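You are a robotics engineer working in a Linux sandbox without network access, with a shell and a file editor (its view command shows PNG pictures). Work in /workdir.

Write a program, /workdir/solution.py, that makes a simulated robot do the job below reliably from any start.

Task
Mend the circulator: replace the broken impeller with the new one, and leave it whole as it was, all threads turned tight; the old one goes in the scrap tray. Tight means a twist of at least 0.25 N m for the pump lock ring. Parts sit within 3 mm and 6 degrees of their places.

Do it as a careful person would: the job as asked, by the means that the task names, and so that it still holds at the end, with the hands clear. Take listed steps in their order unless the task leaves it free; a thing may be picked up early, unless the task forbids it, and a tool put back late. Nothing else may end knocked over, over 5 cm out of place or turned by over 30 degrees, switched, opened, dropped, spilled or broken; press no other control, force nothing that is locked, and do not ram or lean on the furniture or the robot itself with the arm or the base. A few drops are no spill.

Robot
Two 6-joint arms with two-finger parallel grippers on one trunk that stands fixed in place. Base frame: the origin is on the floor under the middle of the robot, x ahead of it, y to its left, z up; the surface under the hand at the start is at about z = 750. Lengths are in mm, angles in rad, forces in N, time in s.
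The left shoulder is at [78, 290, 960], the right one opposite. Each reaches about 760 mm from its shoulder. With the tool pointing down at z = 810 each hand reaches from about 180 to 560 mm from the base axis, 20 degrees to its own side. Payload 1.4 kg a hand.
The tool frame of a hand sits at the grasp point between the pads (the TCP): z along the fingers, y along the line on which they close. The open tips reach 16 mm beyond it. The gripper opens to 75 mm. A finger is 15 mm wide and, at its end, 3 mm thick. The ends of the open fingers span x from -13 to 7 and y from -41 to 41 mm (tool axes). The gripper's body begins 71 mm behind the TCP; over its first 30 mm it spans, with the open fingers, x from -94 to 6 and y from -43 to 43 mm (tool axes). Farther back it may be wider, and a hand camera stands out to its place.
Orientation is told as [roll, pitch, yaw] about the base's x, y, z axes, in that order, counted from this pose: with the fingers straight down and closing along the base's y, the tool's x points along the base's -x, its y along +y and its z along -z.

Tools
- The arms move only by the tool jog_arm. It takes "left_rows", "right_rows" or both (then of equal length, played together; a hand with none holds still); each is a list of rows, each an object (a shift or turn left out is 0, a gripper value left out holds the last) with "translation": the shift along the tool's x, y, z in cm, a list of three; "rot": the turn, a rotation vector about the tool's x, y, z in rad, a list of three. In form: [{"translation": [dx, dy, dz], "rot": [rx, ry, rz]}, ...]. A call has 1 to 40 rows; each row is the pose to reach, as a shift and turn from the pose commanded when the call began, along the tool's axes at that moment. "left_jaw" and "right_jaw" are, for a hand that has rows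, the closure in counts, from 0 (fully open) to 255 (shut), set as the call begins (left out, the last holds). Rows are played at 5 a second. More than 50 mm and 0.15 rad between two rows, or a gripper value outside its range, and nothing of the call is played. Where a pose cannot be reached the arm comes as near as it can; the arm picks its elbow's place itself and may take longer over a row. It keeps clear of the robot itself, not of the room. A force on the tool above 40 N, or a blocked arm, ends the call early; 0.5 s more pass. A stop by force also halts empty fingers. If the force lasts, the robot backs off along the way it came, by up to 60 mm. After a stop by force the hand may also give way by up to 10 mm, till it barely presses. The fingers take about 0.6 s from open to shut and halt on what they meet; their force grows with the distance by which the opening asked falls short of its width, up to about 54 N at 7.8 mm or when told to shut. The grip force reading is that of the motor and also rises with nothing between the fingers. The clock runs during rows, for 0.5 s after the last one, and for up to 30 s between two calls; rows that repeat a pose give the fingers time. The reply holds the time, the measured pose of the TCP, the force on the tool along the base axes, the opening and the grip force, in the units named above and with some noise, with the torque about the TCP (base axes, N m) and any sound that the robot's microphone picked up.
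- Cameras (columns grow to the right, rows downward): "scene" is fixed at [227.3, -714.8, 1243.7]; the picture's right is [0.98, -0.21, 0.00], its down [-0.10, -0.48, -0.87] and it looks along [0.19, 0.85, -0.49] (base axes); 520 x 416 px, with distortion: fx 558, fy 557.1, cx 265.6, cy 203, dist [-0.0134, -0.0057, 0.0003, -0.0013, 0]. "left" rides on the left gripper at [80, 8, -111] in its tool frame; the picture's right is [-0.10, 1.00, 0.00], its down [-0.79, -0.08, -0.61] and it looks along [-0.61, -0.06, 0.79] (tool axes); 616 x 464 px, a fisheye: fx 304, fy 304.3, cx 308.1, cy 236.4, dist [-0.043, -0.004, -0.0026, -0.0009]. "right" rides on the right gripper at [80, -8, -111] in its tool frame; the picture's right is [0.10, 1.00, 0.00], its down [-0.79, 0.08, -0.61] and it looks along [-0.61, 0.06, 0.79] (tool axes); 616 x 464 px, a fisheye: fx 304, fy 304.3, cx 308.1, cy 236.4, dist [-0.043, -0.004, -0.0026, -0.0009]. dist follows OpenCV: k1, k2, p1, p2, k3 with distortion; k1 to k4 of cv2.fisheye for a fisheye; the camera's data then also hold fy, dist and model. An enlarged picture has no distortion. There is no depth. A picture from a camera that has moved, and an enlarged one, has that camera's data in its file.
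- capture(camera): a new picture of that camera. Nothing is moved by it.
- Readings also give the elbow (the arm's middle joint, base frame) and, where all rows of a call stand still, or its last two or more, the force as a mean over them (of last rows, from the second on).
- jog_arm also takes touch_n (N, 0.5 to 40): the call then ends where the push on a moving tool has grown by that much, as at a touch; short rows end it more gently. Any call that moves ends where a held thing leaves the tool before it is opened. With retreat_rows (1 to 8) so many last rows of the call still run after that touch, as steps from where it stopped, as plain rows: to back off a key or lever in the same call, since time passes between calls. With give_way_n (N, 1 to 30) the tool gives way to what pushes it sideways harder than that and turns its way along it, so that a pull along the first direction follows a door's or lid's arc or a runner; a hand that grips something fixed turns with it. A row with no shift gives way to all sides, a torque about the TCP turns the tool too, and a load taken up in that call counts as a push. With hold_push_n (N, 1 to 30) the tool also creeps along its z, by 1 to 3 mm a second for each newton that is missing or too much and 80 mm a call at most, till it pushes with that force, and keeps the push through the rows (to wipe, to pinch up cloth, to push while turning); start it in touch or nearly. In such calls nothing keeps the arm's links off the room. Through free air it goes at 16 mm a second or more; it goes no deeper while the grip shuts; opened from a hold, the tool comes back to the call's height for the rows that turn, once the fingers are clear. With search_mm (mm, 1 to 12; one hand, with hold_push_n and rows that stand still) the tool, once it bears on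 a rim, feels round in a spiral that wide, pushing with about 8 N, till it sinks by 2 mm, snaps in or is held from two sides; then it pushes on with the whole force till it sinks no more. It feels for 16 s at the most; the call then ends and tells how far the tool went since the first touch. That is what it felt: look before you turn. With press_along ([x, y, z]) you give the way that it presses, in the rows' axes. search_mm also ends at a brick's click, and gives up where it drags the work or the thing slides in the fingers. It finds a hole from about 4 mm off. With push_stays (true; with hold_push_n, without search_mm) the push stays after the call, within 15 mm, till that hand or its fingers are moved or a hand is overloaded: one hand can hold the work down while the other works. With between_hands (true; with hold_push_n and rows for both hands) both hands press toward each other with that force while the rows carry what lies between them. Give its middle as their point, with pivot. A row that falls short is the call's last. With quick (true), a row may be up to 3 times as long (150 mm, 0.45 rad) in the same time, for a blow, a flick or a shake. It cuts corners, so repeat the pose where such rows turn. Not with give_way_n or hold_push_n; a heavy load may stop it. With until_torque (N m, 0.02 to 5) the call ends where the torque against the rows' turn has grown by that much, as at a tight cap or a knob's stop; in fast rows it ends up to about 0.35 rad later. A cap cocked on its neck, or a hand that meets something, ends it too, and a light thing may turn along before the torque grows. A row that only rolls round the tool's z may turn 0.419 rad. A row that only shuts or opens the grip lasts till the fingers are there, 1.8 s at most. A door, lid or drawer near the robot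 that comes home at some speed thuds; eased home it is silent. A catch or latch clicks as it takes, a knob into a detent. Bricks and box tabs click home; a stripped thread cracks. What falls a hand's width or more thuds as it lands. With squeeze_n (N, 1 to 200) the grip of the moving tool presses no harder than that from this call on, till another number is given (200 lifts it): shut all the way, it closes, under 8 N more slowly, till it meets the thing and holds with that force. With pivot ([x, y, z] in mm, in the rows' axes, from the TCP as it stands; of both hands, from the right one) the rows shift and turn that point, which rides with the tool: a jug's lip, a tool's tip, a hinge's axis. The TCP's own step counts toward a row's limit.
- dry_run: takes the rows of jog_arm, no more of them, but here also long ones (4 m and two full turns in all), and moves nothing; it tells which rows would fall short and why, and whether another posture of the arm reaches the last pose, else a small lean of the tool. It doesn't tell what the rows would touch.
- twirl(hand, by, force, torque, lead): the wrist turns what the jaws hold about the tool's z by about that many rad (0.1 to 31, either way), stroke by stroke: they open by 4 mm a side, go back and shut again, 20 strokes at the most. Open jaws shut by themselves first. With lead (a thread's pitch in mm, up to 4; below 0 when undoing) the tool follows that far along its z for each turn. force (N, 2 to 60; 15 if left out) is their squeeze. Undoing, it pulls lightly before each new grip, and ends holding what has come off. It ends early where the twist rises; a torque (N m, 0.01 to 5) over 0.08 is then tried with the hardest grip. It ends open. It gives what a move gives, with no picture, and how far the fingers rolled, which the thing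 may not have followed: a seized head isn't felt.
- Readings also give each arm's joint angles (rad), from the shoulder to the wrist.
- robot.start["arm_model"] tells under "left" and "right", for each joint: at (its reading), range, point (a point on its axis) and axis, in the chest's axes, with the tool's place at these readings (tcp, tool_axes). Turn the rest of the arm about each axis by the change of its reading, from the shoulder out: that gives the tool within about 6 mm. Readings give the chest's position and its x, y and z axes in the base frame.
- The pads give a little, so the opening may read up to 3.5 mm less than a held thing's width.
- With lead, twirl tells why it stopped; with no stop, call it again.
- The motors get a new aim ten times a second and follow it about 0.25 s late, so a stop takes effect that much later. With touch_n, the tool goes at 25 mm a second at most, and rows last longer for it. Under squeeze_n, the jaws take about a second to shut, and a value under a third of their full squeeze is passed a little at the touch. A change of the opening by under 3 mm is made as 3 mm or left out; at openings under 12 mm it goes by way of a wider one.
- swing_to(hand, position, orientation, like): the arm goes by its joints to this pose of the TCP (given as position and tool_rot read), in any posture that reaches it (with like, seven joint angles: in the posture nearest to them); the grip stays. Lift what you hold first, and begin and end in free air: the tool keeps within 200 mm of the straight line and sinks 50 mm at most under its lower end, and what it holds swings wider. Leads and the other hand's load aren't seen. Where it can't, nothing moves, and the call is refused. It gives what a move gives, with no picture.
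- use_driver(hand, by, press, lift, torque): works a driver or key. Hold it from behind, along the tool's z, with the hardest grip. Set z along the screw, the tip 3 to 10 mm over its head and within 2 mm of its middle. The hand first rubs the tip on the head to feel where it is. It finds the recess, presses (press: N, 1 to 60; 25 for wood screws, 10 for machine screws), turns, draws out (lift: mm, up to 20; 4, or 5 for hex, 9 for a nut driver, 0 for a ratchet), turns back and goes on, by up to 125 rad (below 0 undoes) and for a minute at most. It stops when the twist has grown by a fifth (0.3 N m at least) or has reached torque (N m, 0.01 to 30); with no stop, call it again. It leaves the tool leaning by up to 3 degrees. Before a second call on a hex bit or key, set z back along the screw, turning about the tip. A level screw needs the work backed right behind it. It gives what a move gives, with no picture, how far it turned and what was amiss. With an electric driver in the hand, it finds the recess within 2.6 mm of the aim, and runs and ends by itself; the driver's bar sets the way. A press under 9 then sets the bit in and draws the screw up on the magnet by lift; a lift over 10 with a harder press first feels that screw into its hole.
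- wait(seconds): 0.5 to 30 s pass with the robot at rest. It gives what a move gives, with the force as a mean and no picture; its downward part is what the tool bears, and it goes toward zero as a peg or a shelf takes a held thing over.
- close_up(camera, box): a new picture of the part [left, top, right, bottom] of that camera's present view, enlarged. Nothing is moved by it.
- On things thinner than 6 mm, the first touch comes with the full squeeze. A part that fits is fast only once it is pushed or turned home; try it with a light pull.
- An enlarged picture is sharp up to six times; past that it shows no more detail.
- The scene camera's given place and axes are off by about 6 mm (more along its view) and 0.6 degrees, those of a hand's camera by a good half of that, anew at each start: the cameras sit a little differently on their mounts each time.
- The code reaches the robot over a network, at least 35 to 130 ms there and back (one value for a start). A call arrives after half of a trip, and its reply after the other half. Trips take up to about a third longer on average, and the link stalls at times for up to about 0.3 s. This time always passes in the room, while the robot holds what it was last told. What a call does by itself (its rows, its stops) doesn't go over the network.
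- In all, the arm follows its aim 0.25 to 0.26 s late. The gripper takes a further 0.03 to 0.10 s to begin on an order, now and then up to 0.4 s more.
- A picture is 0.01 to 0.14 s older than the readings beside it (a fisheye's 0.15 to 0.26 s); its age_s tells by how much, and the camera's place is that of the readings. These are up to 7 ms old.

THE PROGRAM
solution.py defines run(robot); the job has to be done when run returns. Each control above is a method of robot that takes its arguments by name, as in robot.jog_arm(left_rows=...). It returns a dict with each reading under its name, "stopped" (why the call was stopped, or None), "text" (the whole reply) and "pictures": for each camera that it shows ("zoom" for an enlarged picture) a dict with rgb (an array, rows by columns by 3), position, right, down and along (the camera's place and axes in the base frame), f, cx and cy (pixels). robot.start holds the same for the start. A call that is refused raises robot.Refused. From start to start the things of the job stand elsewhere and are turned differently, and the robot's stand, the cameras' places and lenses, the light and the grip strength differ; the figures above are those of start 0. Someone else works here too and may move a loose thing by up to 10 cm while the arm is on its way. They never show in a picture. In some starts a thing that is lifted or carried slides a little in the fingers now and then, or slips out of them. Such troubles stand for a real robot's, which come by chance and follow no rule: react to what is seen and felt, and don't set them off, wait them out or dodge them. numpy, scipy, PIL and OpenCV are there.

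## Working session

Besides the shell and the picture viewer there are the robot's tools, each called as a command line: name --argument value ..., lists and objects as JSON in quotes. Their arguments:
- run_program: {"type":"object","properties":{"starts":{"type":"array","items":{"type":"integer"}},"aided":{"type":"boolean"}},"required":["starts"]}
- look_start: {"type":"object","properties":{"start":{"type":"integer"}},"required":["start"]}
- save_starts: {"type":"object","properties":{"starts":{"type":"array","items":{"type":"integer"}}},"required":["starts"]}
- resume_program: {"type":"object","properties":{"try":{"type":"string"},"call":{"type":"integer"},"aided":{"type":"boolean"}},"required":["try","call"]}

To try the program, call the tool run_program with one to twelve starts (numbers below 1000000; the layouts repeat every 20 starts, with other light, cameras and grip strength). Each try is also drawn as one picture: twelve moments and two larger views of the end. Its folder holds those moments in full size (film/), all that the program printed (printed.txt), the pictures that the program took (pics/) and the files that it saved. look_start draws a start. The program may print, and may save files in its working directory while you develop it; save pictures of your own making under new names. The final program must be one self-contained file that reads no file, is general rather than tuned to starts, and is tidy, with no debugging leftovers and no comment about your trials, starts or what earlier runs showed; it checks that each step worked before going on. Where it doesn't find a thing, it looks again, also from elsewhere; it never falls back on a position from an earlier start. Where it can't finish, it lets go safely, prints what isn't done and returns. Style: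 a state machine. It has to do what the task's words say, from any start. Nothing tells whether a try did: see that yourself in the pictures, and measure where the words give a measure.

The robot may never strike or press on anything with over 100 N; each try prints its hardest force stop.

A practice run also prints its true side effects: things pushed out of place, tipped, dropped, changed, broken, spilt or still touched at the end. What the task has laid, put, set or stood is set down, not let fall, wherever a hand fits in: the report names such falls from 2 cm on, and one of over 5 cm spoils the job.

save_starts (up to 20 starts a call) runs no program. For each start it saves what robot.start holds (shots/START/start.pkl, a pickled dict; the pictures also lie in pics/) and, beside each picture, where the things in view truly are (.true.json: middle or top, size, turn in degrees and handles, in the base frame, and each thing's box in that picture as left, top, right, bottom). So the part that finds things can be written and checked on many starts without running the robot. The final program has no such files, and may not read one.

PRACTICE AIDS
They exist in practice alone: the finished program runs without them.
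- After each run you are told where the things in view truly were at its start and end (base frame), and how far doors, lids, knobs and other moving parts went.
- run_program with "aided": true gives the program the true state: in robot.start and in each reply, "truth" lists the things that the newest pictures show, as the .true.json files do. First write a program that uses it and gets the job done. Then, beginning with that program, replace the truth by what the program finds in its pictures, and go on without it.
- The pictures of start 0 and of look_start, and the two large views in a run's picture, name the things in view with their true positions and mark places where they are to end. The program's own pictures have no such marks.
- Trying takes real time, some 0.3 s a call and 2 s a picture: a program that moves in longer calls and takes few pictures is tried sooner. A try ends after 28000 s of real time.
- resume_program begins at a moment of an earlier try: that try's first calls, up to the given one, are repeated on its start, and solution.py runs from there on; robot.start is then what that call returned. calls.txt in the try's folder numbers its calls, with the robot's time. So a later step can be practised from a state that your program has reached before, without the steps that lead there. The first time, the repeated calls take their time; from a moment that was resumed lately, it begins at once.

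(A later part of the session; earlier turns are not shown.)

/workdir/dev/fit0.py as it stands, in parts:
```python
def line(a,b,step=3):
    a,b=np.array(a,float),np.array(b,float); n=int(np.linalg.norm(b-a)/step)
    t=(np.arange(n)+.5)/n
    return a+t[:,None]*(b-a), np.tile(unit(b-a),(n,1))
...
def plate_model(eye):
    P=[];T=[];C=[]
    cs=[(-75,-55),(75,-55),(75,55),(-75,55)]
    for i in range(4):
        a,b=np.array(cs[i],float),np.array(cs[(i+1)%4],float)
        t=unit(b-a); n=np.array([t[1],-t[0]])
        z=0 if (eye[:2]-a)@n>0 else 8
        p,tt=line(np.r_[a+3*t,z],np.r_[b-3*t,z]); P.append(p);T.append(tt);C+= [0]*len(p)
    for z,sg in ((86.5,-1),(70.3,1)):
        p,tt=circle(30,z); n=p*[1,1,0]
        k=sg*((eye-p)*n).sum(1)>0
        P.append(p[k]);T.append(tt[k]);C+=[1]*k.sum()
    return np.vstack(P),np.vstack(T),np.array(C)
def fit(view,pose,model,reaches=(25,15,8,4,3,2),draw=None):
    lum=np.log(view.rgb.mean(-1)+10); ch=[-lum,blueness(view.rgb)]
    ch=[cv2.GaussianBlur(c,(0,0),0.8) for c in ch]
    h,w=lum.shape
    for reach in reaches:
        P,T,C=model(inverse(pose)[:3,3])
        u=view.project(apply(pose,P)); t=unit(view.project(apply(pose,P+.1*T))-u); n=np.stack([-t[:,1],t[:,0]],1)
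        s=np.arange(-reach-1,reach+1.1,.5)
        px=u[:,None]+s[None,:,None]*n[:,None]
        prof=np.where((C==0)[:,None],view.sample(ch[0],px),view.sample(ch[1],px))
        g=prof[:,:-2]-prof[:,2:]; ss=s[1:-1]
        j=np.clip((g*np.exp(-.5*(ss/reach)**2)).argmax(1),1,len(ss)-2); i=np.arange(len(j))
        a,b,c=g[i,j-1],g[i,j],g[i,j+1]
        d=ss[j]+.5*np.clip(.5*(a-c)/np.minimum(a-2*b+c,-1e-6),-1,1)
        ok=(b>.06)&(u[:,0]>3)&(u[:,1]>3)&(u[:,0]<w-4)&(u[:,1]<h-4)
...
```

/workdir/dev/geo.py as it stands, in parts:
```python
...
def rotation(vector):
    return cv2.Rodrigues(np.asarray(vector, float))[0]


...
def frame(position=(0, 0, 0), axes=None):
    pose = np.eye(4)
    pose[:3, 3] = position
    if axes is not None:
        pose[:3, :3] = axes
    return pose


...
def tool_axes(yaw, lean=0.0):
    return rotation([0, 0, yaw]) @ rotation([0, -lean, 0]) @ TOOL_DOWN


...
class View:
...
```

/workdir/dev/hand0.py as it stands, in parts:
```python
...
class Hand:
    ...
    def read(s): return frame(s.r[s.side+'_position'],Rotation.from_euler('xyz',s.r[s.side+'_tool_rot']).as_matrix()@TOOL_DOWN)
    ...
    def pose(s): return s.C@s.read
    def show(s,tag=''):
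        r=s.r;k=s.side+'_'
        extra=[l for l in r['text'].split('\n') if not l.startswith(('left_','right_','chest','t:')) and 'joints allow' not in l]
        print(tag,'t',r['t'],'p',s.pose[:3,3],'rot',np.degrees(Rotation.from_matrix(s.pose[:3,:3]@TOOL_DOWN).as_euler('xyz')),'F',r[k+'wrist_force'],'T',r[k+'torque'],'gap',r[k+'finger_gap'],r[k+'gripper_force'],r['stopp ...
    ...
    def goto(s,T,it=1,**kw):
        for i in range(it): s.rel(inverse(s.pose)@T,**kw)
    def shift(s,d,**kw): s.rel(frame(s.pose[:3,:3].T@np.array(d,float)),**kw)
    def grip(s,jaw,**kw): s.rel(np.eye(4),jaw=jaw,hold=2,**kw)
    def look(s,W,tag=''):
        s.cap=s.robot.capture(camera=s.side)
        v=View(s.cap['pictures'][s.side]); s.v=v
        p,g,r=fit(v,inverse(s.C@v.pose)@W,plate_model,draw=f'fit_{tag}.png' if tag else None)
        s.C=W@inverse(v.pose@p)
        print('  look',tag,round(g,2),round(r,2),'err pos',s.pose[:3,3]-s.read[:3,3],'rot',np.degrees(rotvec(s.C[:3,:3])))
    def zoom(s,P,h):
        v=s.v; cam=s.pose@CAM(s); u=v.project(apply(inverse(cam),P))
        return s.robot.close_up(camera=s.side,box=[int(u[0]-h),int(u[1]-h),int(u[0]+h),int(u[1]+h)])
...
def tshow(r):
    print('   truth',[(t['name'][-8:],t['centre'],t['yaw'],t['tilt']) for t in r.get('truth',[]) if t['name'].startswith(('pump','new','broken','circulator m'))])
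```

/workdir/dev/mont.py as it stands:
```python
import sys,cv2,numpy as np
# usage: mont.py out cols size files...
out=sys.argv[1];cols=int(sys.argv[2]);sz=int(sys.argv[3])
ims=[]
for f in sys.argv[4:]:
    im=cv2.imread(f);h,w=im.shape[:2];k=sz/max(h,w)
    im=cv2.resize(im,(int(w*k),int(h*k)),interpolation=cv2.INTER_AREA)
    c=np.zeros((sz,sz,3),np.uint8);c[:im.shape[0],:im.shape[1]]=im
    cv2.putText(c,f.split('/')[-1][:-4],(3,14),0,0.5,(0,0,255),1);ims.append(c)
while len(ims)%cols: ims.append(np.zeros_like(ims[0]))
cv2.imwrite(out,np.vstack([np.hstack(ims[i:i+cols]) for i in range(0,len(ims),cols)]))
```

View /tmp/m.png

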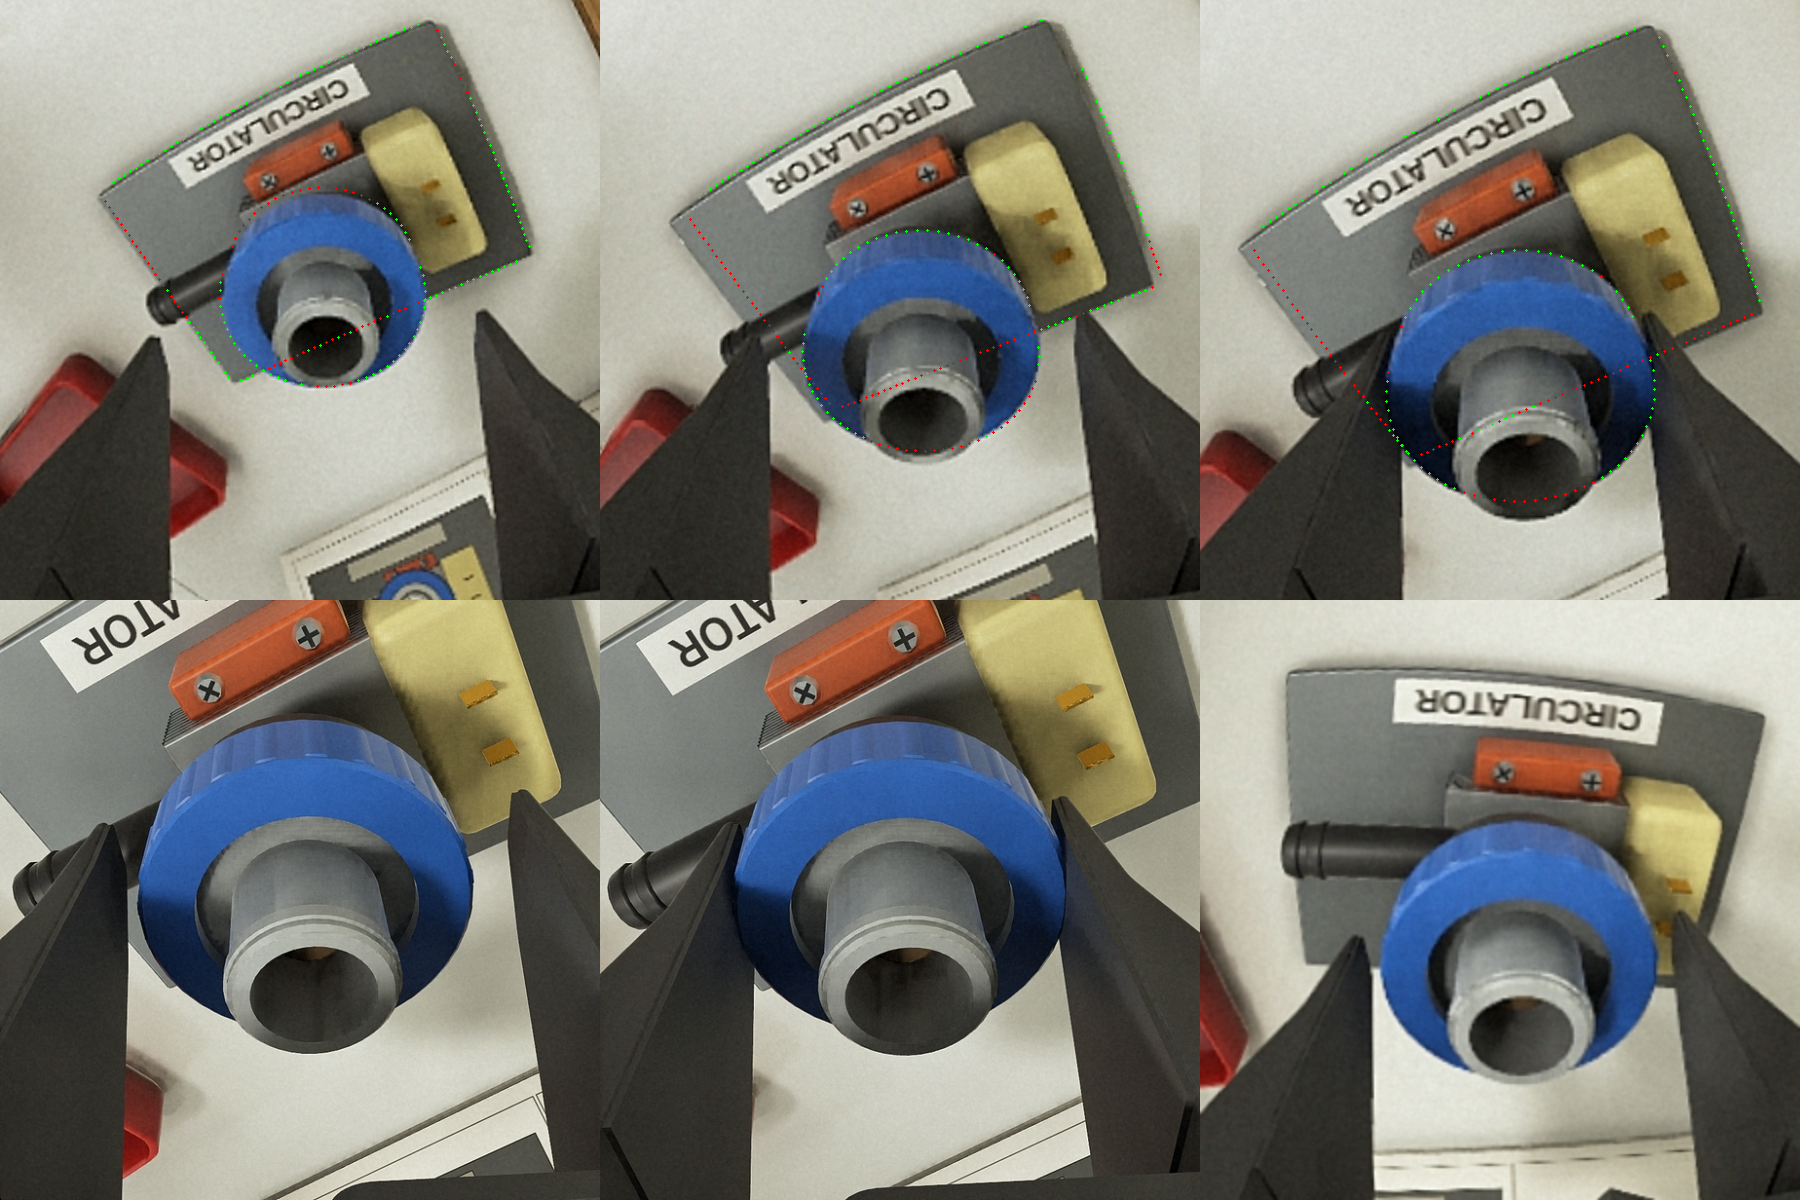

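```bash
cd /workdir; python3 - <<'E'
s=open('dev/fit0.py').read()
s=s.replace("    for z,sg in","""    cs=[(-40.5,-37.5),(40.5,-37.5),(40.5,-51.5),(-40.5,-51.5)]
    for i in range(4):
        p,tt=line(np.r_[cs[i],8],np.r_[cs[(i+1)%4],8],2); P.append(p);T.append(tt);C+= [0]*len(p)
    for z,sg in""")
s=s.replace("        P.append(p[k]);T.append(tt[k]);C+=[1]*k.sum()","        if RING[0] is not None: P.append(p[k]+[0,0,RING[0]]);T.append(tt[k]);C+=[1]*k.sum()")
s="RING=[0]\n"+s
s=s.replace("n=np.stack([-t[:,1],t[:,0]],1)","n=np.stack([-t[:,1],t[:,0]],1)")
open('dev/fit0.py','w').write(s)
E
cat > dev/e3.py <<'E'
def run(robot):
    L=Hand(robot,'left')
    c=np.array([373,4.]);W=frame([c[0],c[1],750],rotation([0,0,np.radians(-97)]))
    RING[0]=4
    L.look(W,'a');L.show()
    L.goto(frame([c[0],c[1],838],tool_axes(0)),it=2)
    for i in range(4):
        L.r=robot.twirl(hand='left',by=-3,force=40,lead=-3);L.show('twirl');tshow(robot.capture(camera='left'))
        if L.r['left_finger_gap']<62: break
    RING[0]=None
    L.zoom([c[0],c[1],835],110)
    L.shift([0,0,15],touch_n=10);L.show('lift')
    L.shift([0,0,25],touch_n=10);L.show('lift');L.look(W,'b');tshow(L.cap)
    L.zoom([c[0],c[1],865],130)
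    robot.close_up(camera='scene',box=[230,140,350,260])
E
cat dev/geo.py dev/fit0.py dev/hand0.py dev/e3.py > solution.py
```

```text
(no output)
```

resume_program --try "runs/004_start4" --call 24 --aided true

```text
start 4: the program ran to its end; ended at 235 s after 17 calls; force stops 0; side effects: none; picture: runs/005_start4/film.png
truly, at the start (base frame, mm): circulator motor middle [373.0, 4.0, 792.0], turned -97.0 degrees; new impeller middle [374.0, 192.0, 772.0], turned -93.0 degrees; pump cover middle [373.0, 4.0, 841.0], turned -97.0 degrees; pump lock ring middle [373.0, 4.0, 828.0], turned -97.0 degrees; scrap top [420.0, -193.0, 754.0], turned -82.0 degrees; impeller board middle [374.0, 192.0, 755.0], turned -93.0 degrees; scrap tray middle [420.0, -193.0, 764.0], turned -82.0 degrees; circulator leaflet middle [632.0, 67.0, 883.0], turned -88.0 degrees
truly, at the end (base frame, mm): circulator motor middle [373.0, 4.0, 792.0], turned -97.0 degrees; new impeller middle [374.0, 192.0, 772.0], turned -93.0 degrees; pump cover middle [373.0, 4.0, 841.0], turned -95.0 degrees; pump lock ring middle [373.0, 4.0, 836.0], turned 13.0 degrees; broken impeller middle [373.0, 4.0, 828.0], turned -97.0 degrees; scrap top [420.0, -193.0, 754.0], turned -82.0 degrees; impeller board middle [374.0, 192.0, 755.0], turned -93.0 degrees; scrap tray middle [420.0, -193.0, 764.0], turned -82.0 degrees; circulator leaflet middle [632.0, 67.0, 883.0], turned -88.0 degrees
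truly, parts that move: pizza box left lid wing turns from 90 (shut) to 0 (open) degrees: 0 at the start, 0 to 0 on the way, 0 at the end
  look a 0.69 0.42 err pos [ 8.91  0.57 -7.04] rot [ 1.3  -0.86 -0.37]
 t 111.8 p [381.01   3.97 834.56] rot [ 0.77 -0.16  4.22] F [-1.2, 1.1, -0.4] T [0.03, -0.02, 0.02] gap 73.5 0.0 None ['taken']
twirl t 150.4 p [381.54   3.96 839.37] rot [ -0.06  -0.62 -10.18] F [-0.2, -0.3, -0.4] T [-0.01, -0.02, 0.03] gap 75.0 0.1 None ['fingers rolled: -3.002', 'strokes: 3']
   truth [('or motor', [373.0, 4.0, 792.0], -97.0, 0), ('impeller', [374.0, 192.0, 772.0], -93.0, 0), ('mp cover', [373.0, 4.0, 841.0], -97.0, 0), ('ock ring', [373.0, 4.0, 833.0], -138.0, 0), ('impeller', [373.0, 4.0, 828.0], -97.0, 0)]
twirl t 168.8 p [380.45   3.88 838.65] rot [-0.41 -2.48 41.62] F [0.4, 0.3, 0.0] T [0.01, 0.0, 0.0] gap 73.3 0.1 None ['fingers rolled: -3.002', 'strokes: 2']
   truth [('or motor', [373.0, 4.0, 792.0], -97.0, 0), ('impeller', [374.0, 192.0, 772.0], -93.0, 0), ('mp cover', [373.0, 4.0, 841.0], -97.0, 0), ('ock ring', [373.0, 4.0, 834.0], 32.0, 0), ('impeller', [373.0, 4.0, 828.0], -97.0, 0)]
twirl t 200.4 p [380.74   3.96 839.46] rot [-0.42 -3.5  33.12] F [-0.1, -0.8, 0.1] T [0.03, 0.01, 0.0] gap 73.1 0.0 None ['fingers rolled: -3.002', 'strokes: 3']
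   truth [('or motor', [373.0, 4.0, 792.0], -97.0, 0), ('impeller', [374.0, 192.0, 772.0], -93.0, 0), ('mp cover', [373.0, 4.0, 841.0], -97.0, 0), ('ock ring', [373.0, 4.0, 835.0], -158.0, 0)]
twirl t 231.2 p [378.04   3.73 846.02] rot [ 0.29 -4.77 25.18] F [-0.6, 0.4, 0.0] T [-0.01, 0.04, -0.01] gap 73.1 0.0 None ['fingers rolled: -3.002', 'strokes: 3']
   truth [('or motor', [373.0, 4.0, 792.0], -97.0, 0), ('impeller', [374.0, 192.0, 772.0], -93.0, 0), ('mp cover', [373.0, 4.0, 841.0], -95.0, 0), ('ock ring', [373.0, 4.0, 836.0], 13.0, 0)]
lift t 233.0 p [378.04   2.84 858.8 ] rot [ 0.29 -4.55 25.19] F [0.5, 0.8, 0.0] T [0.01, 0.01, 0.02] gap 73.1 0.0 None []
lift t 234.8 p [378.07   2.98 883.31] rot [ 0.29 -4.55 25.19] F [-0.4, -0.4, -0.4] T [0.03, -0.01, 0.0] gap 73.1 0.1 None []
  look b 0.9 0.3 err pos [ 5.65  2.02 -6.2 ] rot [ 1.74 -2.26 -0.34]
   truth [('or motor', [373.0, 4.0, 792.0], -97.0, 0), ('impeller', [374.0, 192.0, 772.0], -93.0, 0), ('mp cover', [373.0, 4.0, 841.0], -95.0, 0), ('ock ring', [373.0, 4.0, 836.0], 13.0, 0), ('impeller', [373.0, 4.0, 828.0], -97.0, 0)]
```

```bash
cd /workdir; cat >> dev/hand0.py <<'E'
def stroke(L,ang,pitch=2.5,da=.2,**kw):
    n=int(np.ceil(abs(ang)/da))
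    rows=[{'translation':[0,0,ang*(i+1)/n/(2*np.pi)*pitch/10],'rot':[0,0,ang*(i+1)/n]} for i in range(n)]
    L.r=L.robot.jog_arm(**{L.side+'_rows':rows+rows[-1:]},**kw)
E
cat > dev/e3.py <<'E'
def run(robot):
    L=Hand(robot,'left')
    c=np.array([373,4.]);W=frame([c[0],c[1],750],rotation([0,0,np.radians(-97)]))
    RING[0]=8
    L.look(W,'a');L.show()
    L.goto(frame([c[0],c[1],870],tool_axes(-.8)));L.look(W,'b');L.show()
    L.goto(frame([c[0],c[1],842],tool_axes(-.8)),it=2);L.look(W,'c');L.show()
    for i in range(3):
        L.grip(255);L.show('grip')
        z=L.pose[2,3]
        L.shift([0,0,8],touch_n=10);L.show('pull')
        if not L.r['stopped'] and L.pose[2,3]>z+4: break
        L.goto(frame([c[0],c[1],z],L.pose[:3,:3]))
        stroke(L,-1.5);L.show('stroke')
        L.grip(0);stroke(L,1.5,0)
    RING[0]=None
    L.shift([0,0,30],touch_n=10);L.show('lift');L.look(W,'d');tshow(L.cap)
    L.zoom(L.pose[:3,3],130)
    L.shift([-70,70,0]);L.look(W,'e');L.zoom([c[0],c[1],840],70);tshow(L.cap)
    L.goto(frame([270,110,790],tool_axes(0)));L.show();L.look(W,'f');tshow(L.cap)
    L.shift([0,0,-40],touch_n=5);L.show('down');L.look(W,'g');tshow(L.cap)
    L.grip(0);L.shift([0,0,40]);L.look(W,'h');tshow(L.cap);L.zoom([270,110,760],90)
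E
cat dev/geo.py dev/fit0.py dev/hand0.py dev/e3.py > solution.py
```

```text
(no output)
```

resume_program --try "runs/005_start4" --call 39 --aided true

```text
start 4: the program ran to its end; ended at 256 s after 22 calls; force stops 0; side effects: none; picture: runs/006_start4/film.png
truly, at the start (base frame, mm): circulator motor middle [373.0, 4.0, 792.0], turned -97.0 degrees; new impeller middle [374.0, 192.0, 772.0], turned -93.0 degrees; pump cover middle [373.0, 4.0, 841.0], turned -97.0 degrees; pump lock ring middle [373.0, 4.0, 828.0], turned -97.0 degrees; scrap top [420.0, -193.0, 754.0], turned -82.0 degrees; impeller board middle [374.0, 192.0, 755.0], turned -93.0 degrees; scrap tray middle [420.0, -193.0, 764.0], turned -82.0 degrees; circulator leaflet middle [632.0, 67.0, 883.0], turned -88.0 degrees
truly, at the end (base frame, mm): circulator motor middle [373.0, 4.0, 792.0], turned -97.0 degrees; new impeller middle [374.0, 192.0, 772.0], turned -93.0 degrees; pump cover middle [373.0, 4.0, 841.0], turned -95.0 degrees; pump lock ring middle [279.0, 123.0, 758.0], turned 58.0 degrees; scrap top [420.0, -193.0, 754.0], turned -82.0 degrees; impeller board middle [374.0, 192.0, 755.0], turned -93.0 degrees; scrap tray middle [420.0, -193.0, 764.0], turned -82.0 degrees; circulator leaflet middle [632.0, 67.0, 883.0], turned -88.0 degrees
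truly, parts that move: pizza box lid turns from 90 (shut) to 0 (open) degrees: 0 at the start, 0 to 0 on the way, 0 at the end; pizza box left lid wing turns from 90 (shut) to 0 (open) degrees: 0 at the start, 0 to 0 on the way, 0 at the end
03, 0.0] gap 73.1 0.1 None []
  look c 0.6 0.44 err pos [ 4.96 -5.34 -1.93] rot [ 1.   -1.82 -0.47]
 t 240.9 p [367.16   5.96 845.97] rot [ -0.18  -2.16 -45.85] F [-0.3, -0.6, 0.3] T [-0.03, 0.0, 0.01] gap 73.1 0.0 None []
grip t 242.7 p [368.31   6.42 847.82] rot [ -0.29  -2.32 -46.15] F [0.2, 0.6, 0.0] T [0.01, -0.01, 0.01] gap 58.4 53.8 None []
pull t 243.9 p [368.41   6.41 854.12] rot [ -0.17  -2.27 -46.03] F [0.8, 0.4, -0.6] T [-0.02, 0.02, 0.03] gap 58.4 54.1 None []
lift t 245.9 p [368.94   6.07 884.65] rot [ -0.17  -2.44 -46.03] F [-0.3, 0.1, -0.1] T [0.0, -0.04, 0.05] gap 58.4 53.9 None []
  look d 0.76 0.28 err pos [  1.61 -16.63 -10.65] rot [ 4.27 -3.64 -0.15]
   truth [('or motor', [373.0, 4.0, 792.0], -97.0, 0), ('impeller', [374.0, 192.0, 772.0], -93.0, 0), ('mp cover', [373.0, 4.0, 841.0], -95.0, 0), ('ock ring', [374.0, 3.0, 874.0], 13.0, 0)]
  look e 0.32 0.47 err pos [ 10.21 -29.65   9.81] rot [8.66 2.26 0.55]
   truth [('or motor', [373.0, 4.0, 792.0], -97.0, 0), ('impeller', [374.0, 192.0, 772.0], -93.0, 0), ('mp cover', [373.0, 4.0, 841.0], -95.0, 0), ('ock ring', [304.0, 74.0, 877.0], 13.0, 0)]
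 t 251.0 p [273.26 108.26 791.41] rot [-0.24 -0.24 -0.35] F [0.9, -0.1, 4.5] T [0.15, -0.01, -0.03] gap 58.4 54.1 None []
  look f 0.53 0.39 err pos [ 13.23 -10.2  -14.6 ] rot [ 1.28 -3.96  0.27]
   truth [('or motor', [373.0, 4.0, 792.0], -97.0, 0), ('impeller', [374.0, 192.0, 772.0], -93.0, 0), ('mp cover', [373.0, 4.0, 841.0], -95.0, 0), ('ock ring', [281.0, 121.0, 762.0], 58.0, 8)]
down t 252.5 p [279.39 112.48 759.21] rot [-7.39 -6.13 -0.4 ] F [0.2, -0.3, -0.3] T [0.01, 0.03, 0.01] gap 58.4 54.2 stopped in row 1 (left hand): the force on the tool changed by as much as was asked; the commanded pose now lies on the row's line, as far along as the tool got ["stopped in row 1 (left hand): the force on the tool changed by as much as was asked; the commanded pose now lies on the row's line, as far along as the tool got"]
  look g 0.55 0.39 err pos [ 12.67  -9.77 -15.05] rot [ 1.36 -3.8   0.25]
   truth [('or motor', [373.0, 4.0, 792.0], -97.0, 0), ('impeller', [374.0, 192.0, 772.0], -93.0, 0), ('mp cover', [373.0, 4.0, 841.0], -95.0, 0), ('ock ring', [280.0, 122.0, 763.0], 58.0, 8)]
  look h 0.57 0.33 err pos [ 10.11  -8.9  -11.83] rot [ 1.96 -3.25 -0.03]
   truth [('or motor', [373.0, 4.0, 792.0], -97.0, 0), ('impeller', [374.0, 192.0, 772.0], -93.0, 0), ('mp cover', [373.0, 4.0, 841.0], -95.0, 0), ('ock ring', [279.0, 123.0, 758.0], 58.0, 0)]
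```

```bash
cd /workdir; ls runs/006_start4/pics/*.png | tr '\n' ' '; python3 dev/mont.py /tmp/m.png 3 560 $(ls runs/006_start4/pics/*zoom.png | tail -3) runs/006_start4/fit_{d,e,h}.png
```

```text
runs/006_start4/pics/052_left.png runs/006_start4/pics/053_left.png runs/006_start4/pics/055_left.png runs/006_start4/pics/058_left.png runs/006_start4/pics/063_left.png runs/006_start4/pics/064_zoom.png runs/006_start4/pics/066_left.png runs/006_start4/pics/067_zoom.png runs/006_start4/pics/069_left.png runs/006_start4/pics/071_left.png runs/006_start4/pics/074_left.png runs/006_start4/pics/075_zoom.png 
```

View /tmp/m.png

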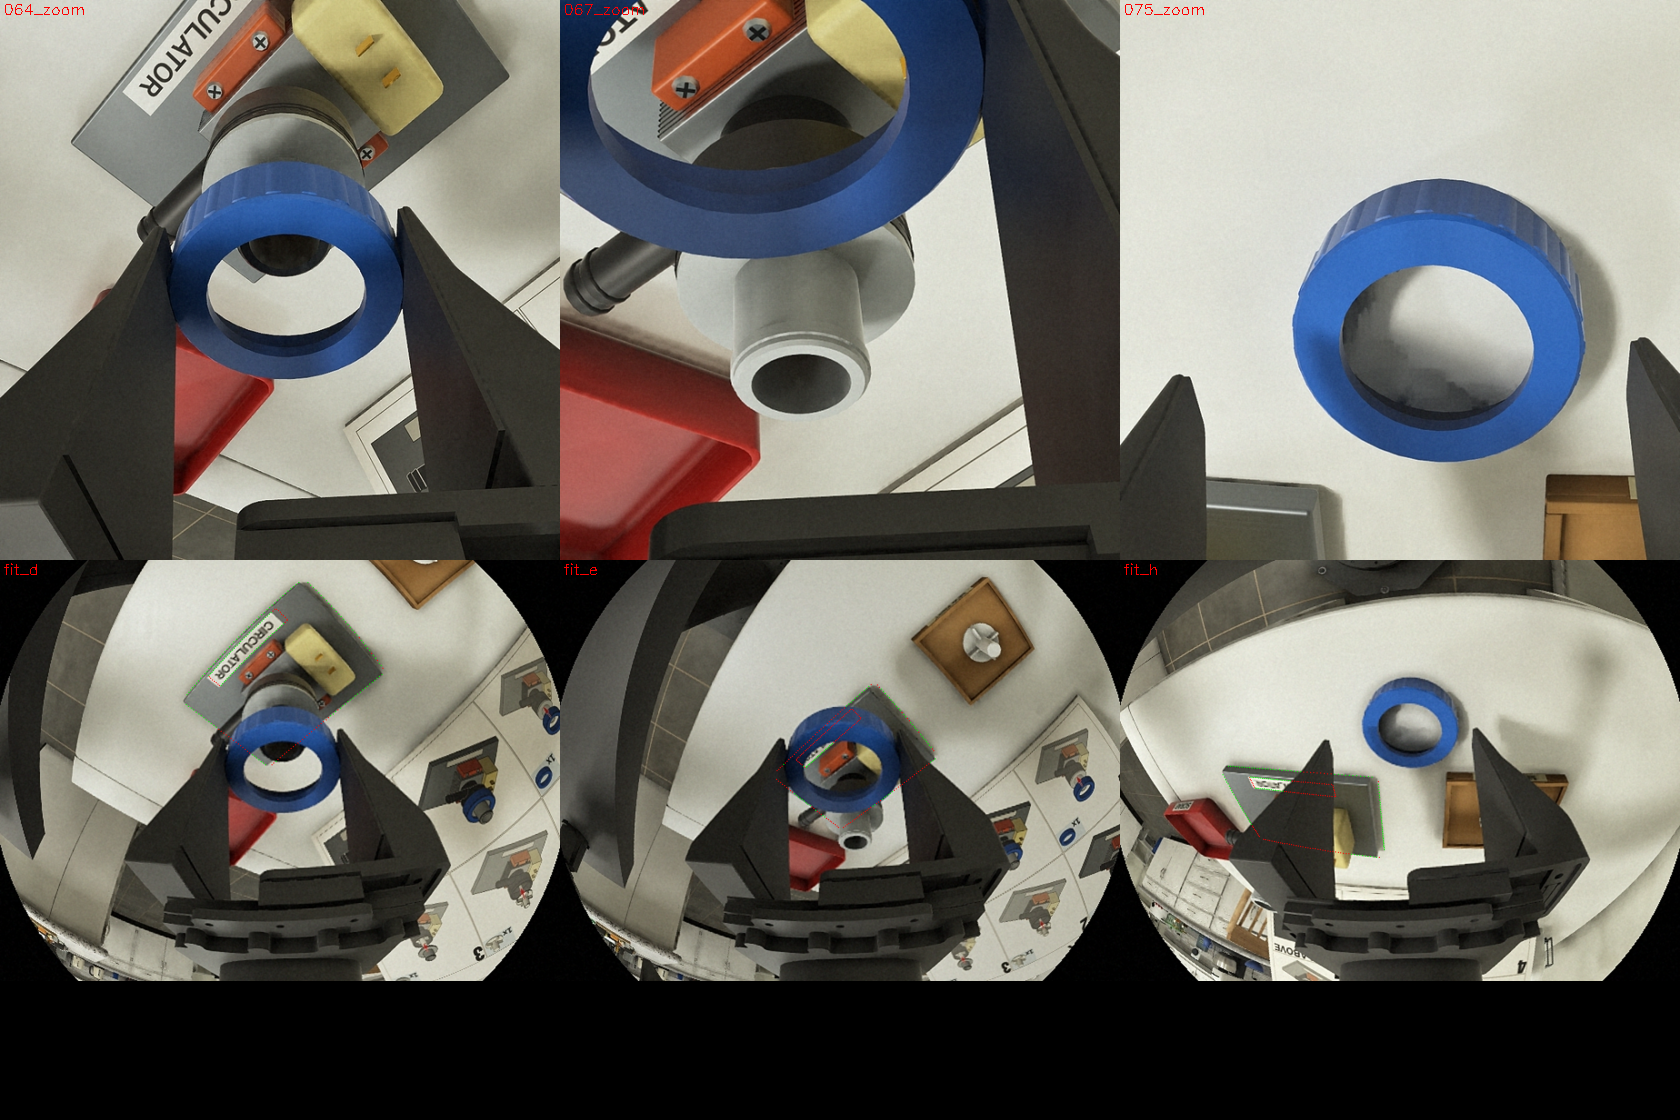

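```bash
cd /workdir; cat > dev/e3.py <<'E'
def run(robot):
    L=Hand(robot,'left')
    c=np.array([373,4.]);W=frame([c[0],c[1],750],rotation([0,0,np.radians(-97)]))
    RING[0]=None
    L.C=frame([8,-3,-5])
    L.shift([0,0,100])
    L.goto(frame([c[0]+10,c[1],900],tool_axes(0)));L.look(W,'a');L.zoom([c[0],c[1],830],75)
    L.goto(frame([c[0],c[1],875],tool_axes(0)),jaw=80);L.look(W,'b');L.zoom([c[0],c[1],830],90)
    L.goto(frame([c[0],c[1],856],tool_axes(0)),it=2);L.look(W,'c');L.show()
    L.grip(255,squeeze_n=30);L.show('grip')
    L.shift([0,0,10],touch_n=20);L.show('lift')
    L.shift([0,0,30],touch_n=20);L.show('lift');L.look(W,'d');tshow(L.cap);L.zoom(L.pose[:3,3],100)
    robot.close_up(camera='scene',box=[220,150,320,250])
    L.goto(frame([270,30,880],tool_axes(0)));L.shift([0,0,-70]);L.shift([0,0,-50],touch_n=5);L.show('down');tshow(robot.capture(camera='left'))
    L.grip(60);L.shift([0,0,50]);L.cap=robot.capture(camera='left');tshow(L.cap);L.zoom([270,30,770],70)
    L.shift([0,0,80],jaw=0)
    for i,(dx,dy,z,yaw) in enumerate(((50,0,870,0),(0,0,870,-.8),(0,0,870,.8),(0,0,870,0))):
        L.goto(frame([c[0]+dx,c[1]+dy,z],tool_axes(yaw)));L.look(W,'e%d'%i);L.zoom([c[0],c[1],828],55)
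    L.goto(frame([c[0],c[1],860],tool_axes(0)),jaw=165);L.look(W,'f');L.show();L.zoom([c[0],c[1],835],65)
E
cat dev/geo.py dev/fit0.py dev/hand0.py dev/e3.py > solution.py; tail -1 runs/006_start4/calls.txt
```

```text
61 255.9 s close_up
```

resume_program --try "runs/006_start4" --call 61 --aided true

```text
start 4: the program ran to its end; ended at 297 s after 40 calls; force stops 0; side effects: none; picture: runs/007_start4/film.png
truly, at the start (base frame, mm): circulator motor middle [373.0, 4.0, 792.0], turned -97.0 degrees; new impeller middle [374.0, 192.0, 772.0], turned -93.0 degrees; pump cover middle [373.0, 4.0, 841.0], turned -97.0 degrees; pump lock ring middle [373.0, 4.0, 828.0], turned -97.0 degrees; scrap top [420.0, -193.0, 754.0], turned -82.0 degrees; impeller board middle [374.0, 192.0, 755.0], turned -93.0 degrees; scrap tray middle [420.0, -193.0, 764.0], turned -82.0 degrees; circulator leaflet middle [632.0, 67.0, 883.0], turned -88.0 degrees
truly, at the end (base frame, mm): circulator motor middle [373.0, 4.0, 792.0], turned -97.0 degrees; new impeller middle [374.0, 192.0, 772.0], turned -93.0 degrees; pump cover middle [269.0, 30.0, 767.0], turned -95.0 degrees; pump lock ring middle [279.0, 123.0, 758.0], turned 58.0 degrees; broken impeller middle [373.0, 4.0, 828.0], turned -97.0 degrees; scrap top [420.0, -193.0, 754.0], turned -82.0 degrees; impeller board middle [374.0, 192.0, 755.0], turned -93.0 degrees; scrap tray middle [420.0, -193.0, 764.0], turned -82.0 degrees; circulator leaflet middle [632.0, 67.0, 883.0], turned -88.0 degrees
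truly, parts that move: pizza box lid turns from 90 (shut) to 0 (open) degrees: 0 at the start, 0 to 0 on the way, 0 at the end; pizza box left lid wing turns from 90 (shut) to 0 (open) degrees: 0 at the start, 0 to 0 on the way, 0 at the end
  look a 0.94 0.27 err pos [ 5.11 -0.56 -6.59] rot [ 1.58 -3.09 -0.26]
  look b 0.88 0.29 err pos [ 6.32 -0.42 -7.74] rot [ 1.5  -2.75 -0.33]
  look c 0.83 0.36 err pos [ 6.37 -0.37 -7.93] rot [ 1.24 -2.25 -0.54]
 t 265.0 p [370.67   2.73 852.57] rot [-0.37  0.55 -0.1 ] F [0.4, -1.1, -0.2] T [0.04, 0.01, 0.04] gap 51.0 0.0 None []
grip t 267.7 p [370.69   3.18 854.78] rot [-0.35  0.67 -0.5 ] F [-0.4, 0.0, 0.8] T [-0.01, -0.03, 0.05] gap 26.0 26.1 None []
lift t 268.9 p [369.66   4.16 860.87] rot [ 0.05  1.08 -0.49] F [0.2, -0.1, 0.5] T [-0.02, 0.0, 0.0] gap 26.0 26.5 None []
lift t 271.0 p [369.79   3.25 892.89] rot [-0.06  0.96 -0.5 ] F [0.7, -0.1, 0.7] T [-0.01, 0.01, -0.06] gap 26.0 26.2 None []
  look d 0.88 0.25 err pos [ 5.39 -1.92 -8.25] rot [ 1.51 -2.61 -0.54]
   truth [('or motor', [373.0, 4.0, 792.0], -97.0, 0), ('impeller', [374.0, 192.0, 772.0], -93.0, 0), ('mp cover', [373.0, 3.0, 879.0], -95.0, 1), ('ock ring', [279.0, 123.0, 758.0], 58.0, 0), ('impeller', [373.0, 4.0, 828.0], -97.0, 0)]
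down t 277.9 p [269.92  30.75 777.03] rot [-0.63 -0.45  0.17] F [-0.5, 0.3, 0.3] T [0.04, -0.02, 0.0] gap 26.0 26.3 stopped in row 3 (left hand): the force on the tool changed by as much as was asked; the commanded pose now lies on the row's line, as far along as the tool got ["stopped in row 3 (left hand): the force on the tool changed by as much as was asked; the commanded pose now lies on the row's line, as far along as the tool got"]
   truth [('or motor', [373.0, 4.0, 792.0], -97.0, 0), ('impeller', [374.0, 192.0, 772.0], -93.0, 0), ('mp cover', [269.0, 30.0, 768.0], -95.0, 0), ('ock ring', [279.0, 123.0, 758.0], 58.0, 0), ('impeller', [373.0, 4.0, 828.0], -97.0, 0)]
   truth [('or motor', [373.0, 4.0, 792.0], -97.0, 0), ('impeller', [374.0, 192.0, 772.0], -93.0, 0), ('mp cover', [269.0, 30.0, 767.0], -95.0, 0), ('ock ring', [279.0, 123.0, 758.0], 58.0, 0), ('impeller', [373.0, 4.0, 828.0], -97.0, 0)]
  look e0 0.97 0.27 err pos [ 4.64 -2.63 -7.43] rot [ 2.02 -3.11 -0.53]
  look e1 0.79 0.29 err pos [  2.13 -14.3  -12.08] rot [ 3.9  -3.62 -0.05]
  look e2 0.96 0.27 err pos [ 3.41  2.49 -7.95] rot [ 2.28 -2.43 -0.54]
  look e3 0.92 0.28 err pos [ 6.07 -0.39 -7.85] rot [ 1.57 -2.83 -0.33]
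  look f 0.86 0.3 err pos [ 6.23 -0.6  -7.68] rot [ 1.69 -2.61 -0.45]
 t 296.7 p [371.03   3.4  859.32] rot [0.19 0.59 0.01] F [-3.0, 2.7, -0.4] T [-0.02, 0.0, 0.04] gap 50.2 0.0 None []
```

```bash
cd /workdir; python3 dev/mont.py /tmp/m.png 3 560 $(ls runs/007_start4/pics/*zoom.png | tail -9)
```

```text
(no output)
```

View /tmp/m.png

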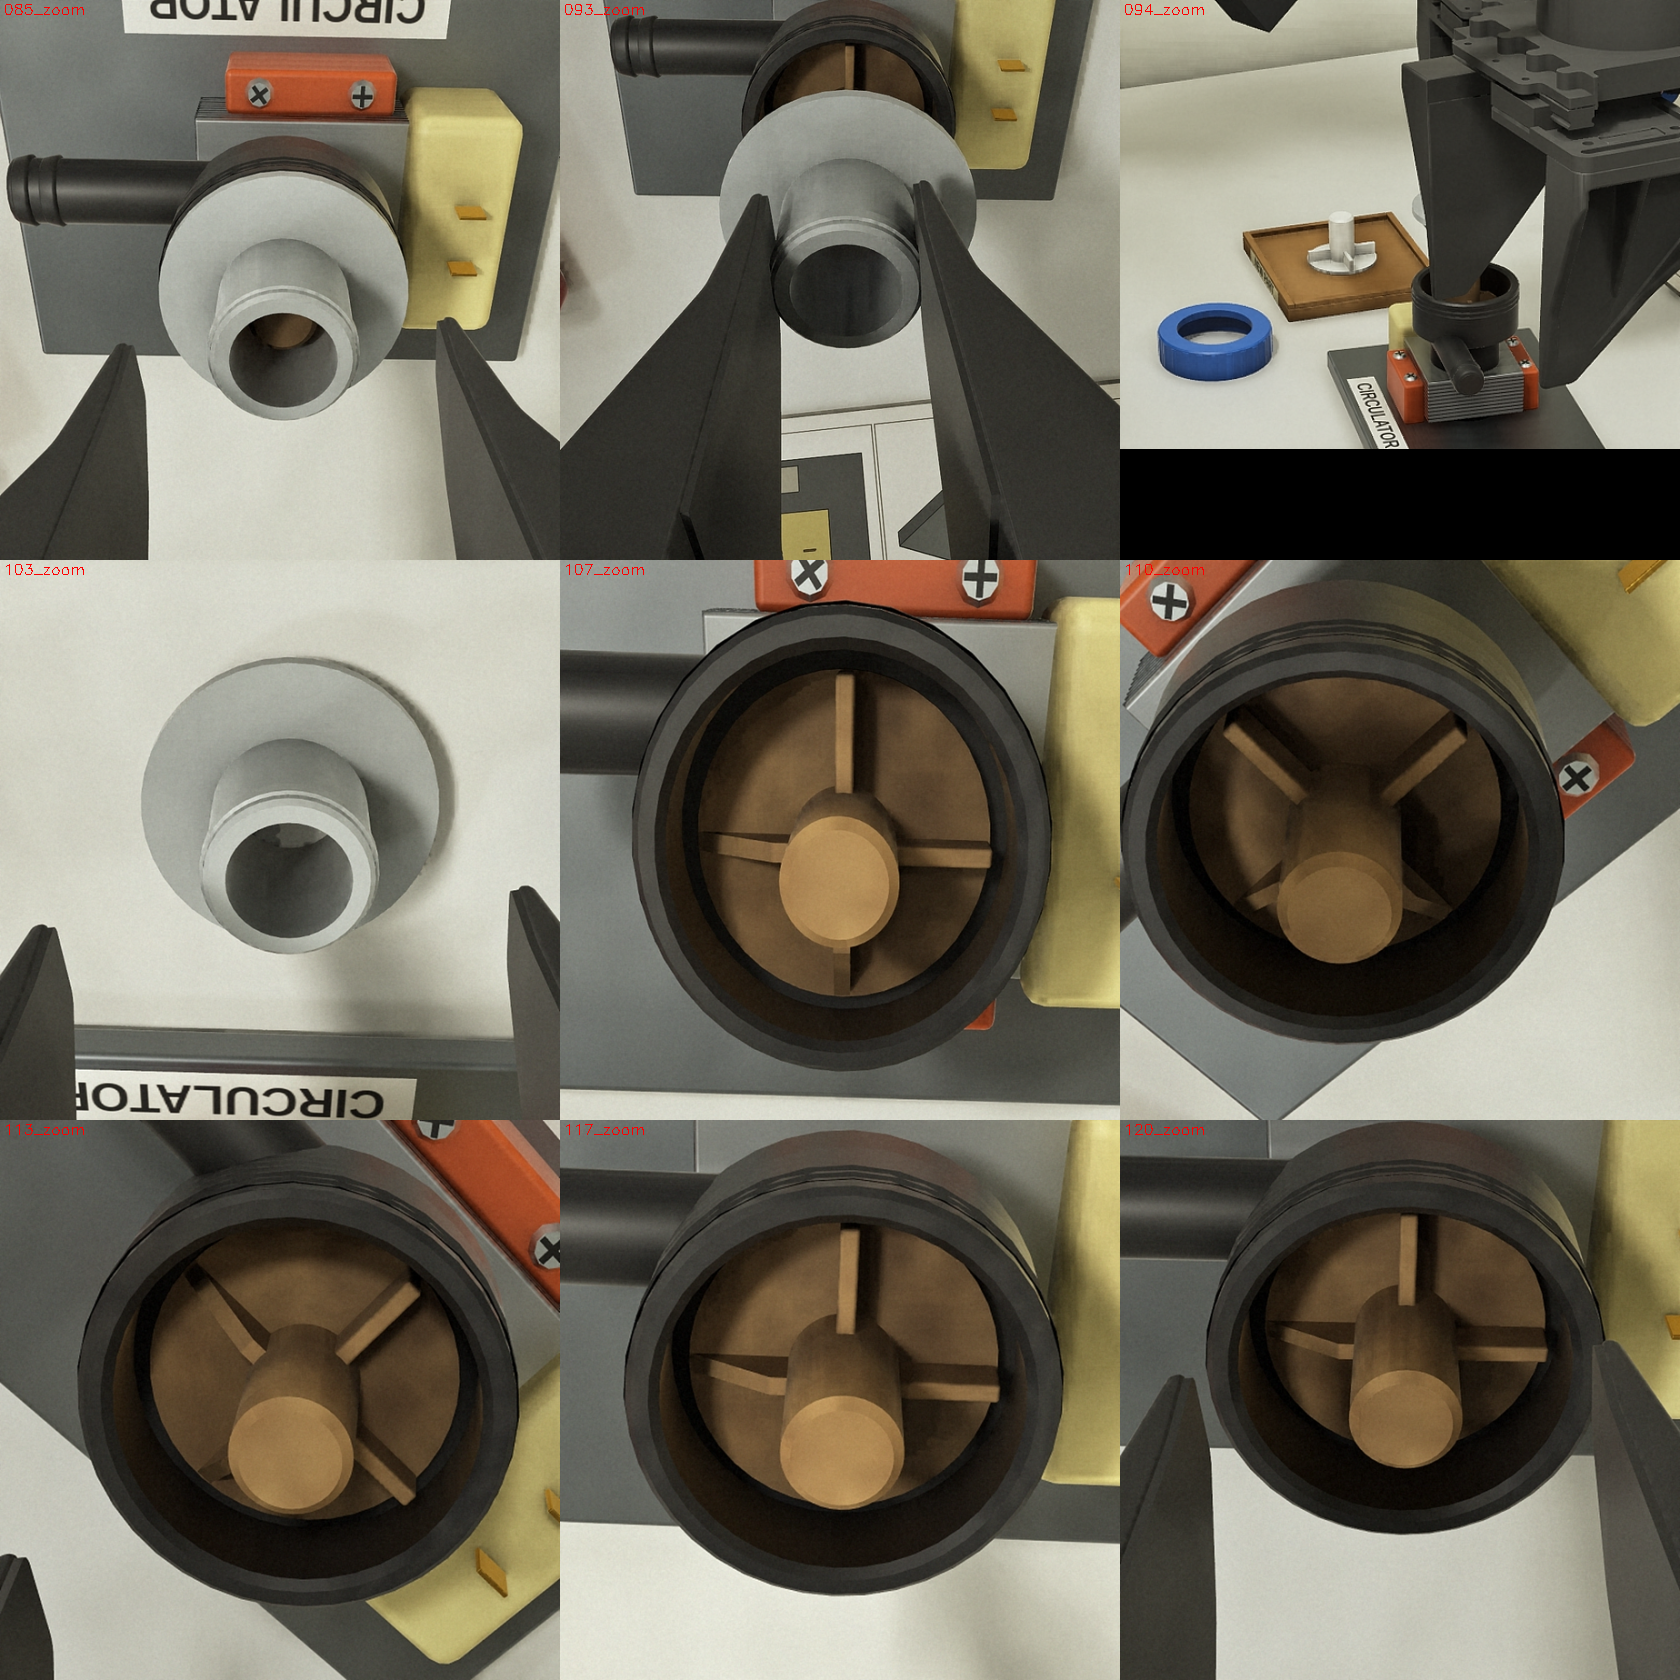

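```bash
cd /workdir; cat > dev/e3.py <<'E'
def run(robot):
    L=Hand(robot,'left')
    c=np.array([373,4.]);W=frame([c[0],c[1],750],rotation([0,0,np.radians(-97)]))
    RING[0]=None
    L.C=frame([8,-3,-5])
    L.grip(175,squeeze_n=200);L.look(W,'a');L.show();L.zoom([c[0],c[1],835],65)
    L.goto(frame([c[0],c[1],844],tool_axes(0)),touch_n=8);L.look(W,'b');L.show();L.zoom([c[0],c[1],835],65)
    L.grip(255);L.show('grip')
    for i in range(4):
        L.shift([0,0,6],touch_n=30);L.show('lift')
    L.shift([0,0,20]);L.look(W,'c');tshow(L.cap);L.zoom(L.pose[:3,3],65)
    Rr=Hand(robot,'right')
    Rr.goto(frame([330,-190,830],rotation([.9,0,0])@tool_axes(1.57)))
    Rr.cap=robot.capture(camera='right');Rr.v=View(Rr.cap['pictures']['right']);Rr.zoom([373,4,860],60)
    robot.close_up(camera='scene',box=[240,150,330,240])
    L.shift([0,0,0])
    for i,(dx,dy,z,yaw) in enumerate(((70,0,900,0),(50,0,880,0))):
        L.goto(frame([c[0]+dx,c[1]+dy,z],tool_axes(yaw)));L.look(W,'e%d'%i);L.zoom([c[0],c[1],828],50)
E
cat dev/geo.py dev/fit0.py dev/hand0.py dev/e3.py > solution.py; tail -1 runs/007_start4/calls.txt
```

```text
101 297.2 s close_up
```

resume_program --try "runs/007_start4" --call 101 --aided true

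```text
start 4: the program ran to its end; ended at 317 s after 25 calls; force stops 0; side effects: dp worn is still touched; picture: runs/008_start4/film.png
truly, at the start (base frame, mm): circulator motor middle [373.0, 4.0, 792.0], turned -97.0 degrees; new impeller middle [374.0, 192.0, 772.0], turned -93.0 degrees; pump cover middle [373.0, 4.0, 841.0], turned -97.0 degrees; pump lock ring middle [373.0, 4.0, 828.0], turned -97.0 degrees; scrap top [420.0, -193.0, 754.0], turned -82.0 degrees; impeller board middle [374.0, 192.0, 755.0], turned -93.0 degrees; scrap tray middle [420.0, -193.0, 764.0], turned -82.0 degrees; circulator leaflet middle [632.0, 67.0, 883.0], turned -88.0 degrees
truly, at the end (base frame, mm): circulator motor middle [373.0, 4.0, 792.0], turned -97.0 degrees; new impeller middle [374.0, 192.0, 772.0], turned -93.0 degrees; pump cover middle [269.0, 30.0, 767.0], turned -95.0 degrees; pump lock ring middle [279.0, 123.0, 758.0], turned 58.0 degrees; broken impeller middle [426.0, 6.0, 862.0], turned -97.0 degrees; scrap top [420.0, -193.0, 754.0], turned -82.0 degrees; scrap tray middle [420.0, -193.0, 764.0], turned -82.0 degrees; circulator leaflet middle [632.0, 67.0, 883.0], turned -88.0 degrees; impeller board middle [374.0, 192.0, 755.0], turned -93.0 degrees; carrot top middle [818.0, -153.0, 762.0], turned -60.0 degrees
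truly, parts that move: pizza box left lid wing turns from 90 (shut) to 0 (open) degrees: 0 at the start, 0 to 0 on the way, 0 at the end
  look a 0.88 0.29 err pos [ 6.88 -0.18 -7.91] rot [ 1.51 -2.46 -0.44]
 t 298.5 p [371.58   2.82 858.89] rot [-0.1   0.52 -0.17] F [0.5, 0.5, 1.1] T [-0.01, 0.02, -0.02] gap 23.1 0.0 None []
  look b 0.89 0.33 err pos [ 6.81  0.06 -7.88] rot [ 1.42 -2.45 -0.41]
 t 300.4 p [371.41   4.26 844.72] rot [-0.02  0.24 -0.09] F [0.3, -0.8, 0.0] T [0.0, 0.03, 0.0] gap 23.1 0.1 None []
grip t 302.2 p [371.61   4.05 844.72] rot [-0.08  0.24 -0.09] F [0.1, -1.3, 0.3] T [0.01, 0.01, 0.02] gap 12.8 54.2 None []
lift t 303.3 p [371.42   5.1  846.94] rot [0.03 0.36 0.03] F [-0.3, -0.6, -0.8] T [0.0, -0.01, 0.01] gap 12.8 53.8 None []
lift t 304.4 p [372.01   5.17 851.87] rot [0.09 0.36 0.03] F [-1.0, 1.5, 0.7] T [-0.01, -0.01, 0.03] gap 12.8 54.0 None []
lift t 305.5 p [371.36   4.34 857.63] rot [ 0.1   0.36 -0.09] F [-0.1, 0.0, -0.4] T [-0.01, 0.02, -0.03] gap 12.8 54.0 None []
lift t 306.5 p [372.05   3.55 864.85] rot [ 0.04  0.36 -0.09] F [-0.4, 1.0, -0.5] T [0.01, 0.0, -0.02] gap 12.8 53.9 None []
  look c 0.93 0.29 err pos [ 6.05 -1.89 -8.15] rot [ 1.61 -2.58 -0.55]
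   truth [('or motor', [373.0, 4.0, 792.0], -97.0, 0), ('impeller', [374.0, 192.0, 772.0], -93.0, 0), ('mp cover', [269.0, 30.0, 767.0], -95.0, 0), ('ock ring', [279.0, 123.0, 758.0], 58.0, 0), ('impeller', [374.0, 3.0, 867.0], -97.0, 0)]
  look e0 0.97 0.29 err pos [ 4.38 -2.86 -7.43] rot [ 1.99 -2.97 -0.51]
  look e1 0.97 0.28 err pos [ 5.17 -2.31 -7.56] rot [ 1.94 -2.68 -0.63]
```

```bash
cd /workdir; python3 dev/mont.py /tmp/m.png 3 480 $(ls runs/008_start4/pics/*zoom.png | tail -6)
```

```text
(no output)
```

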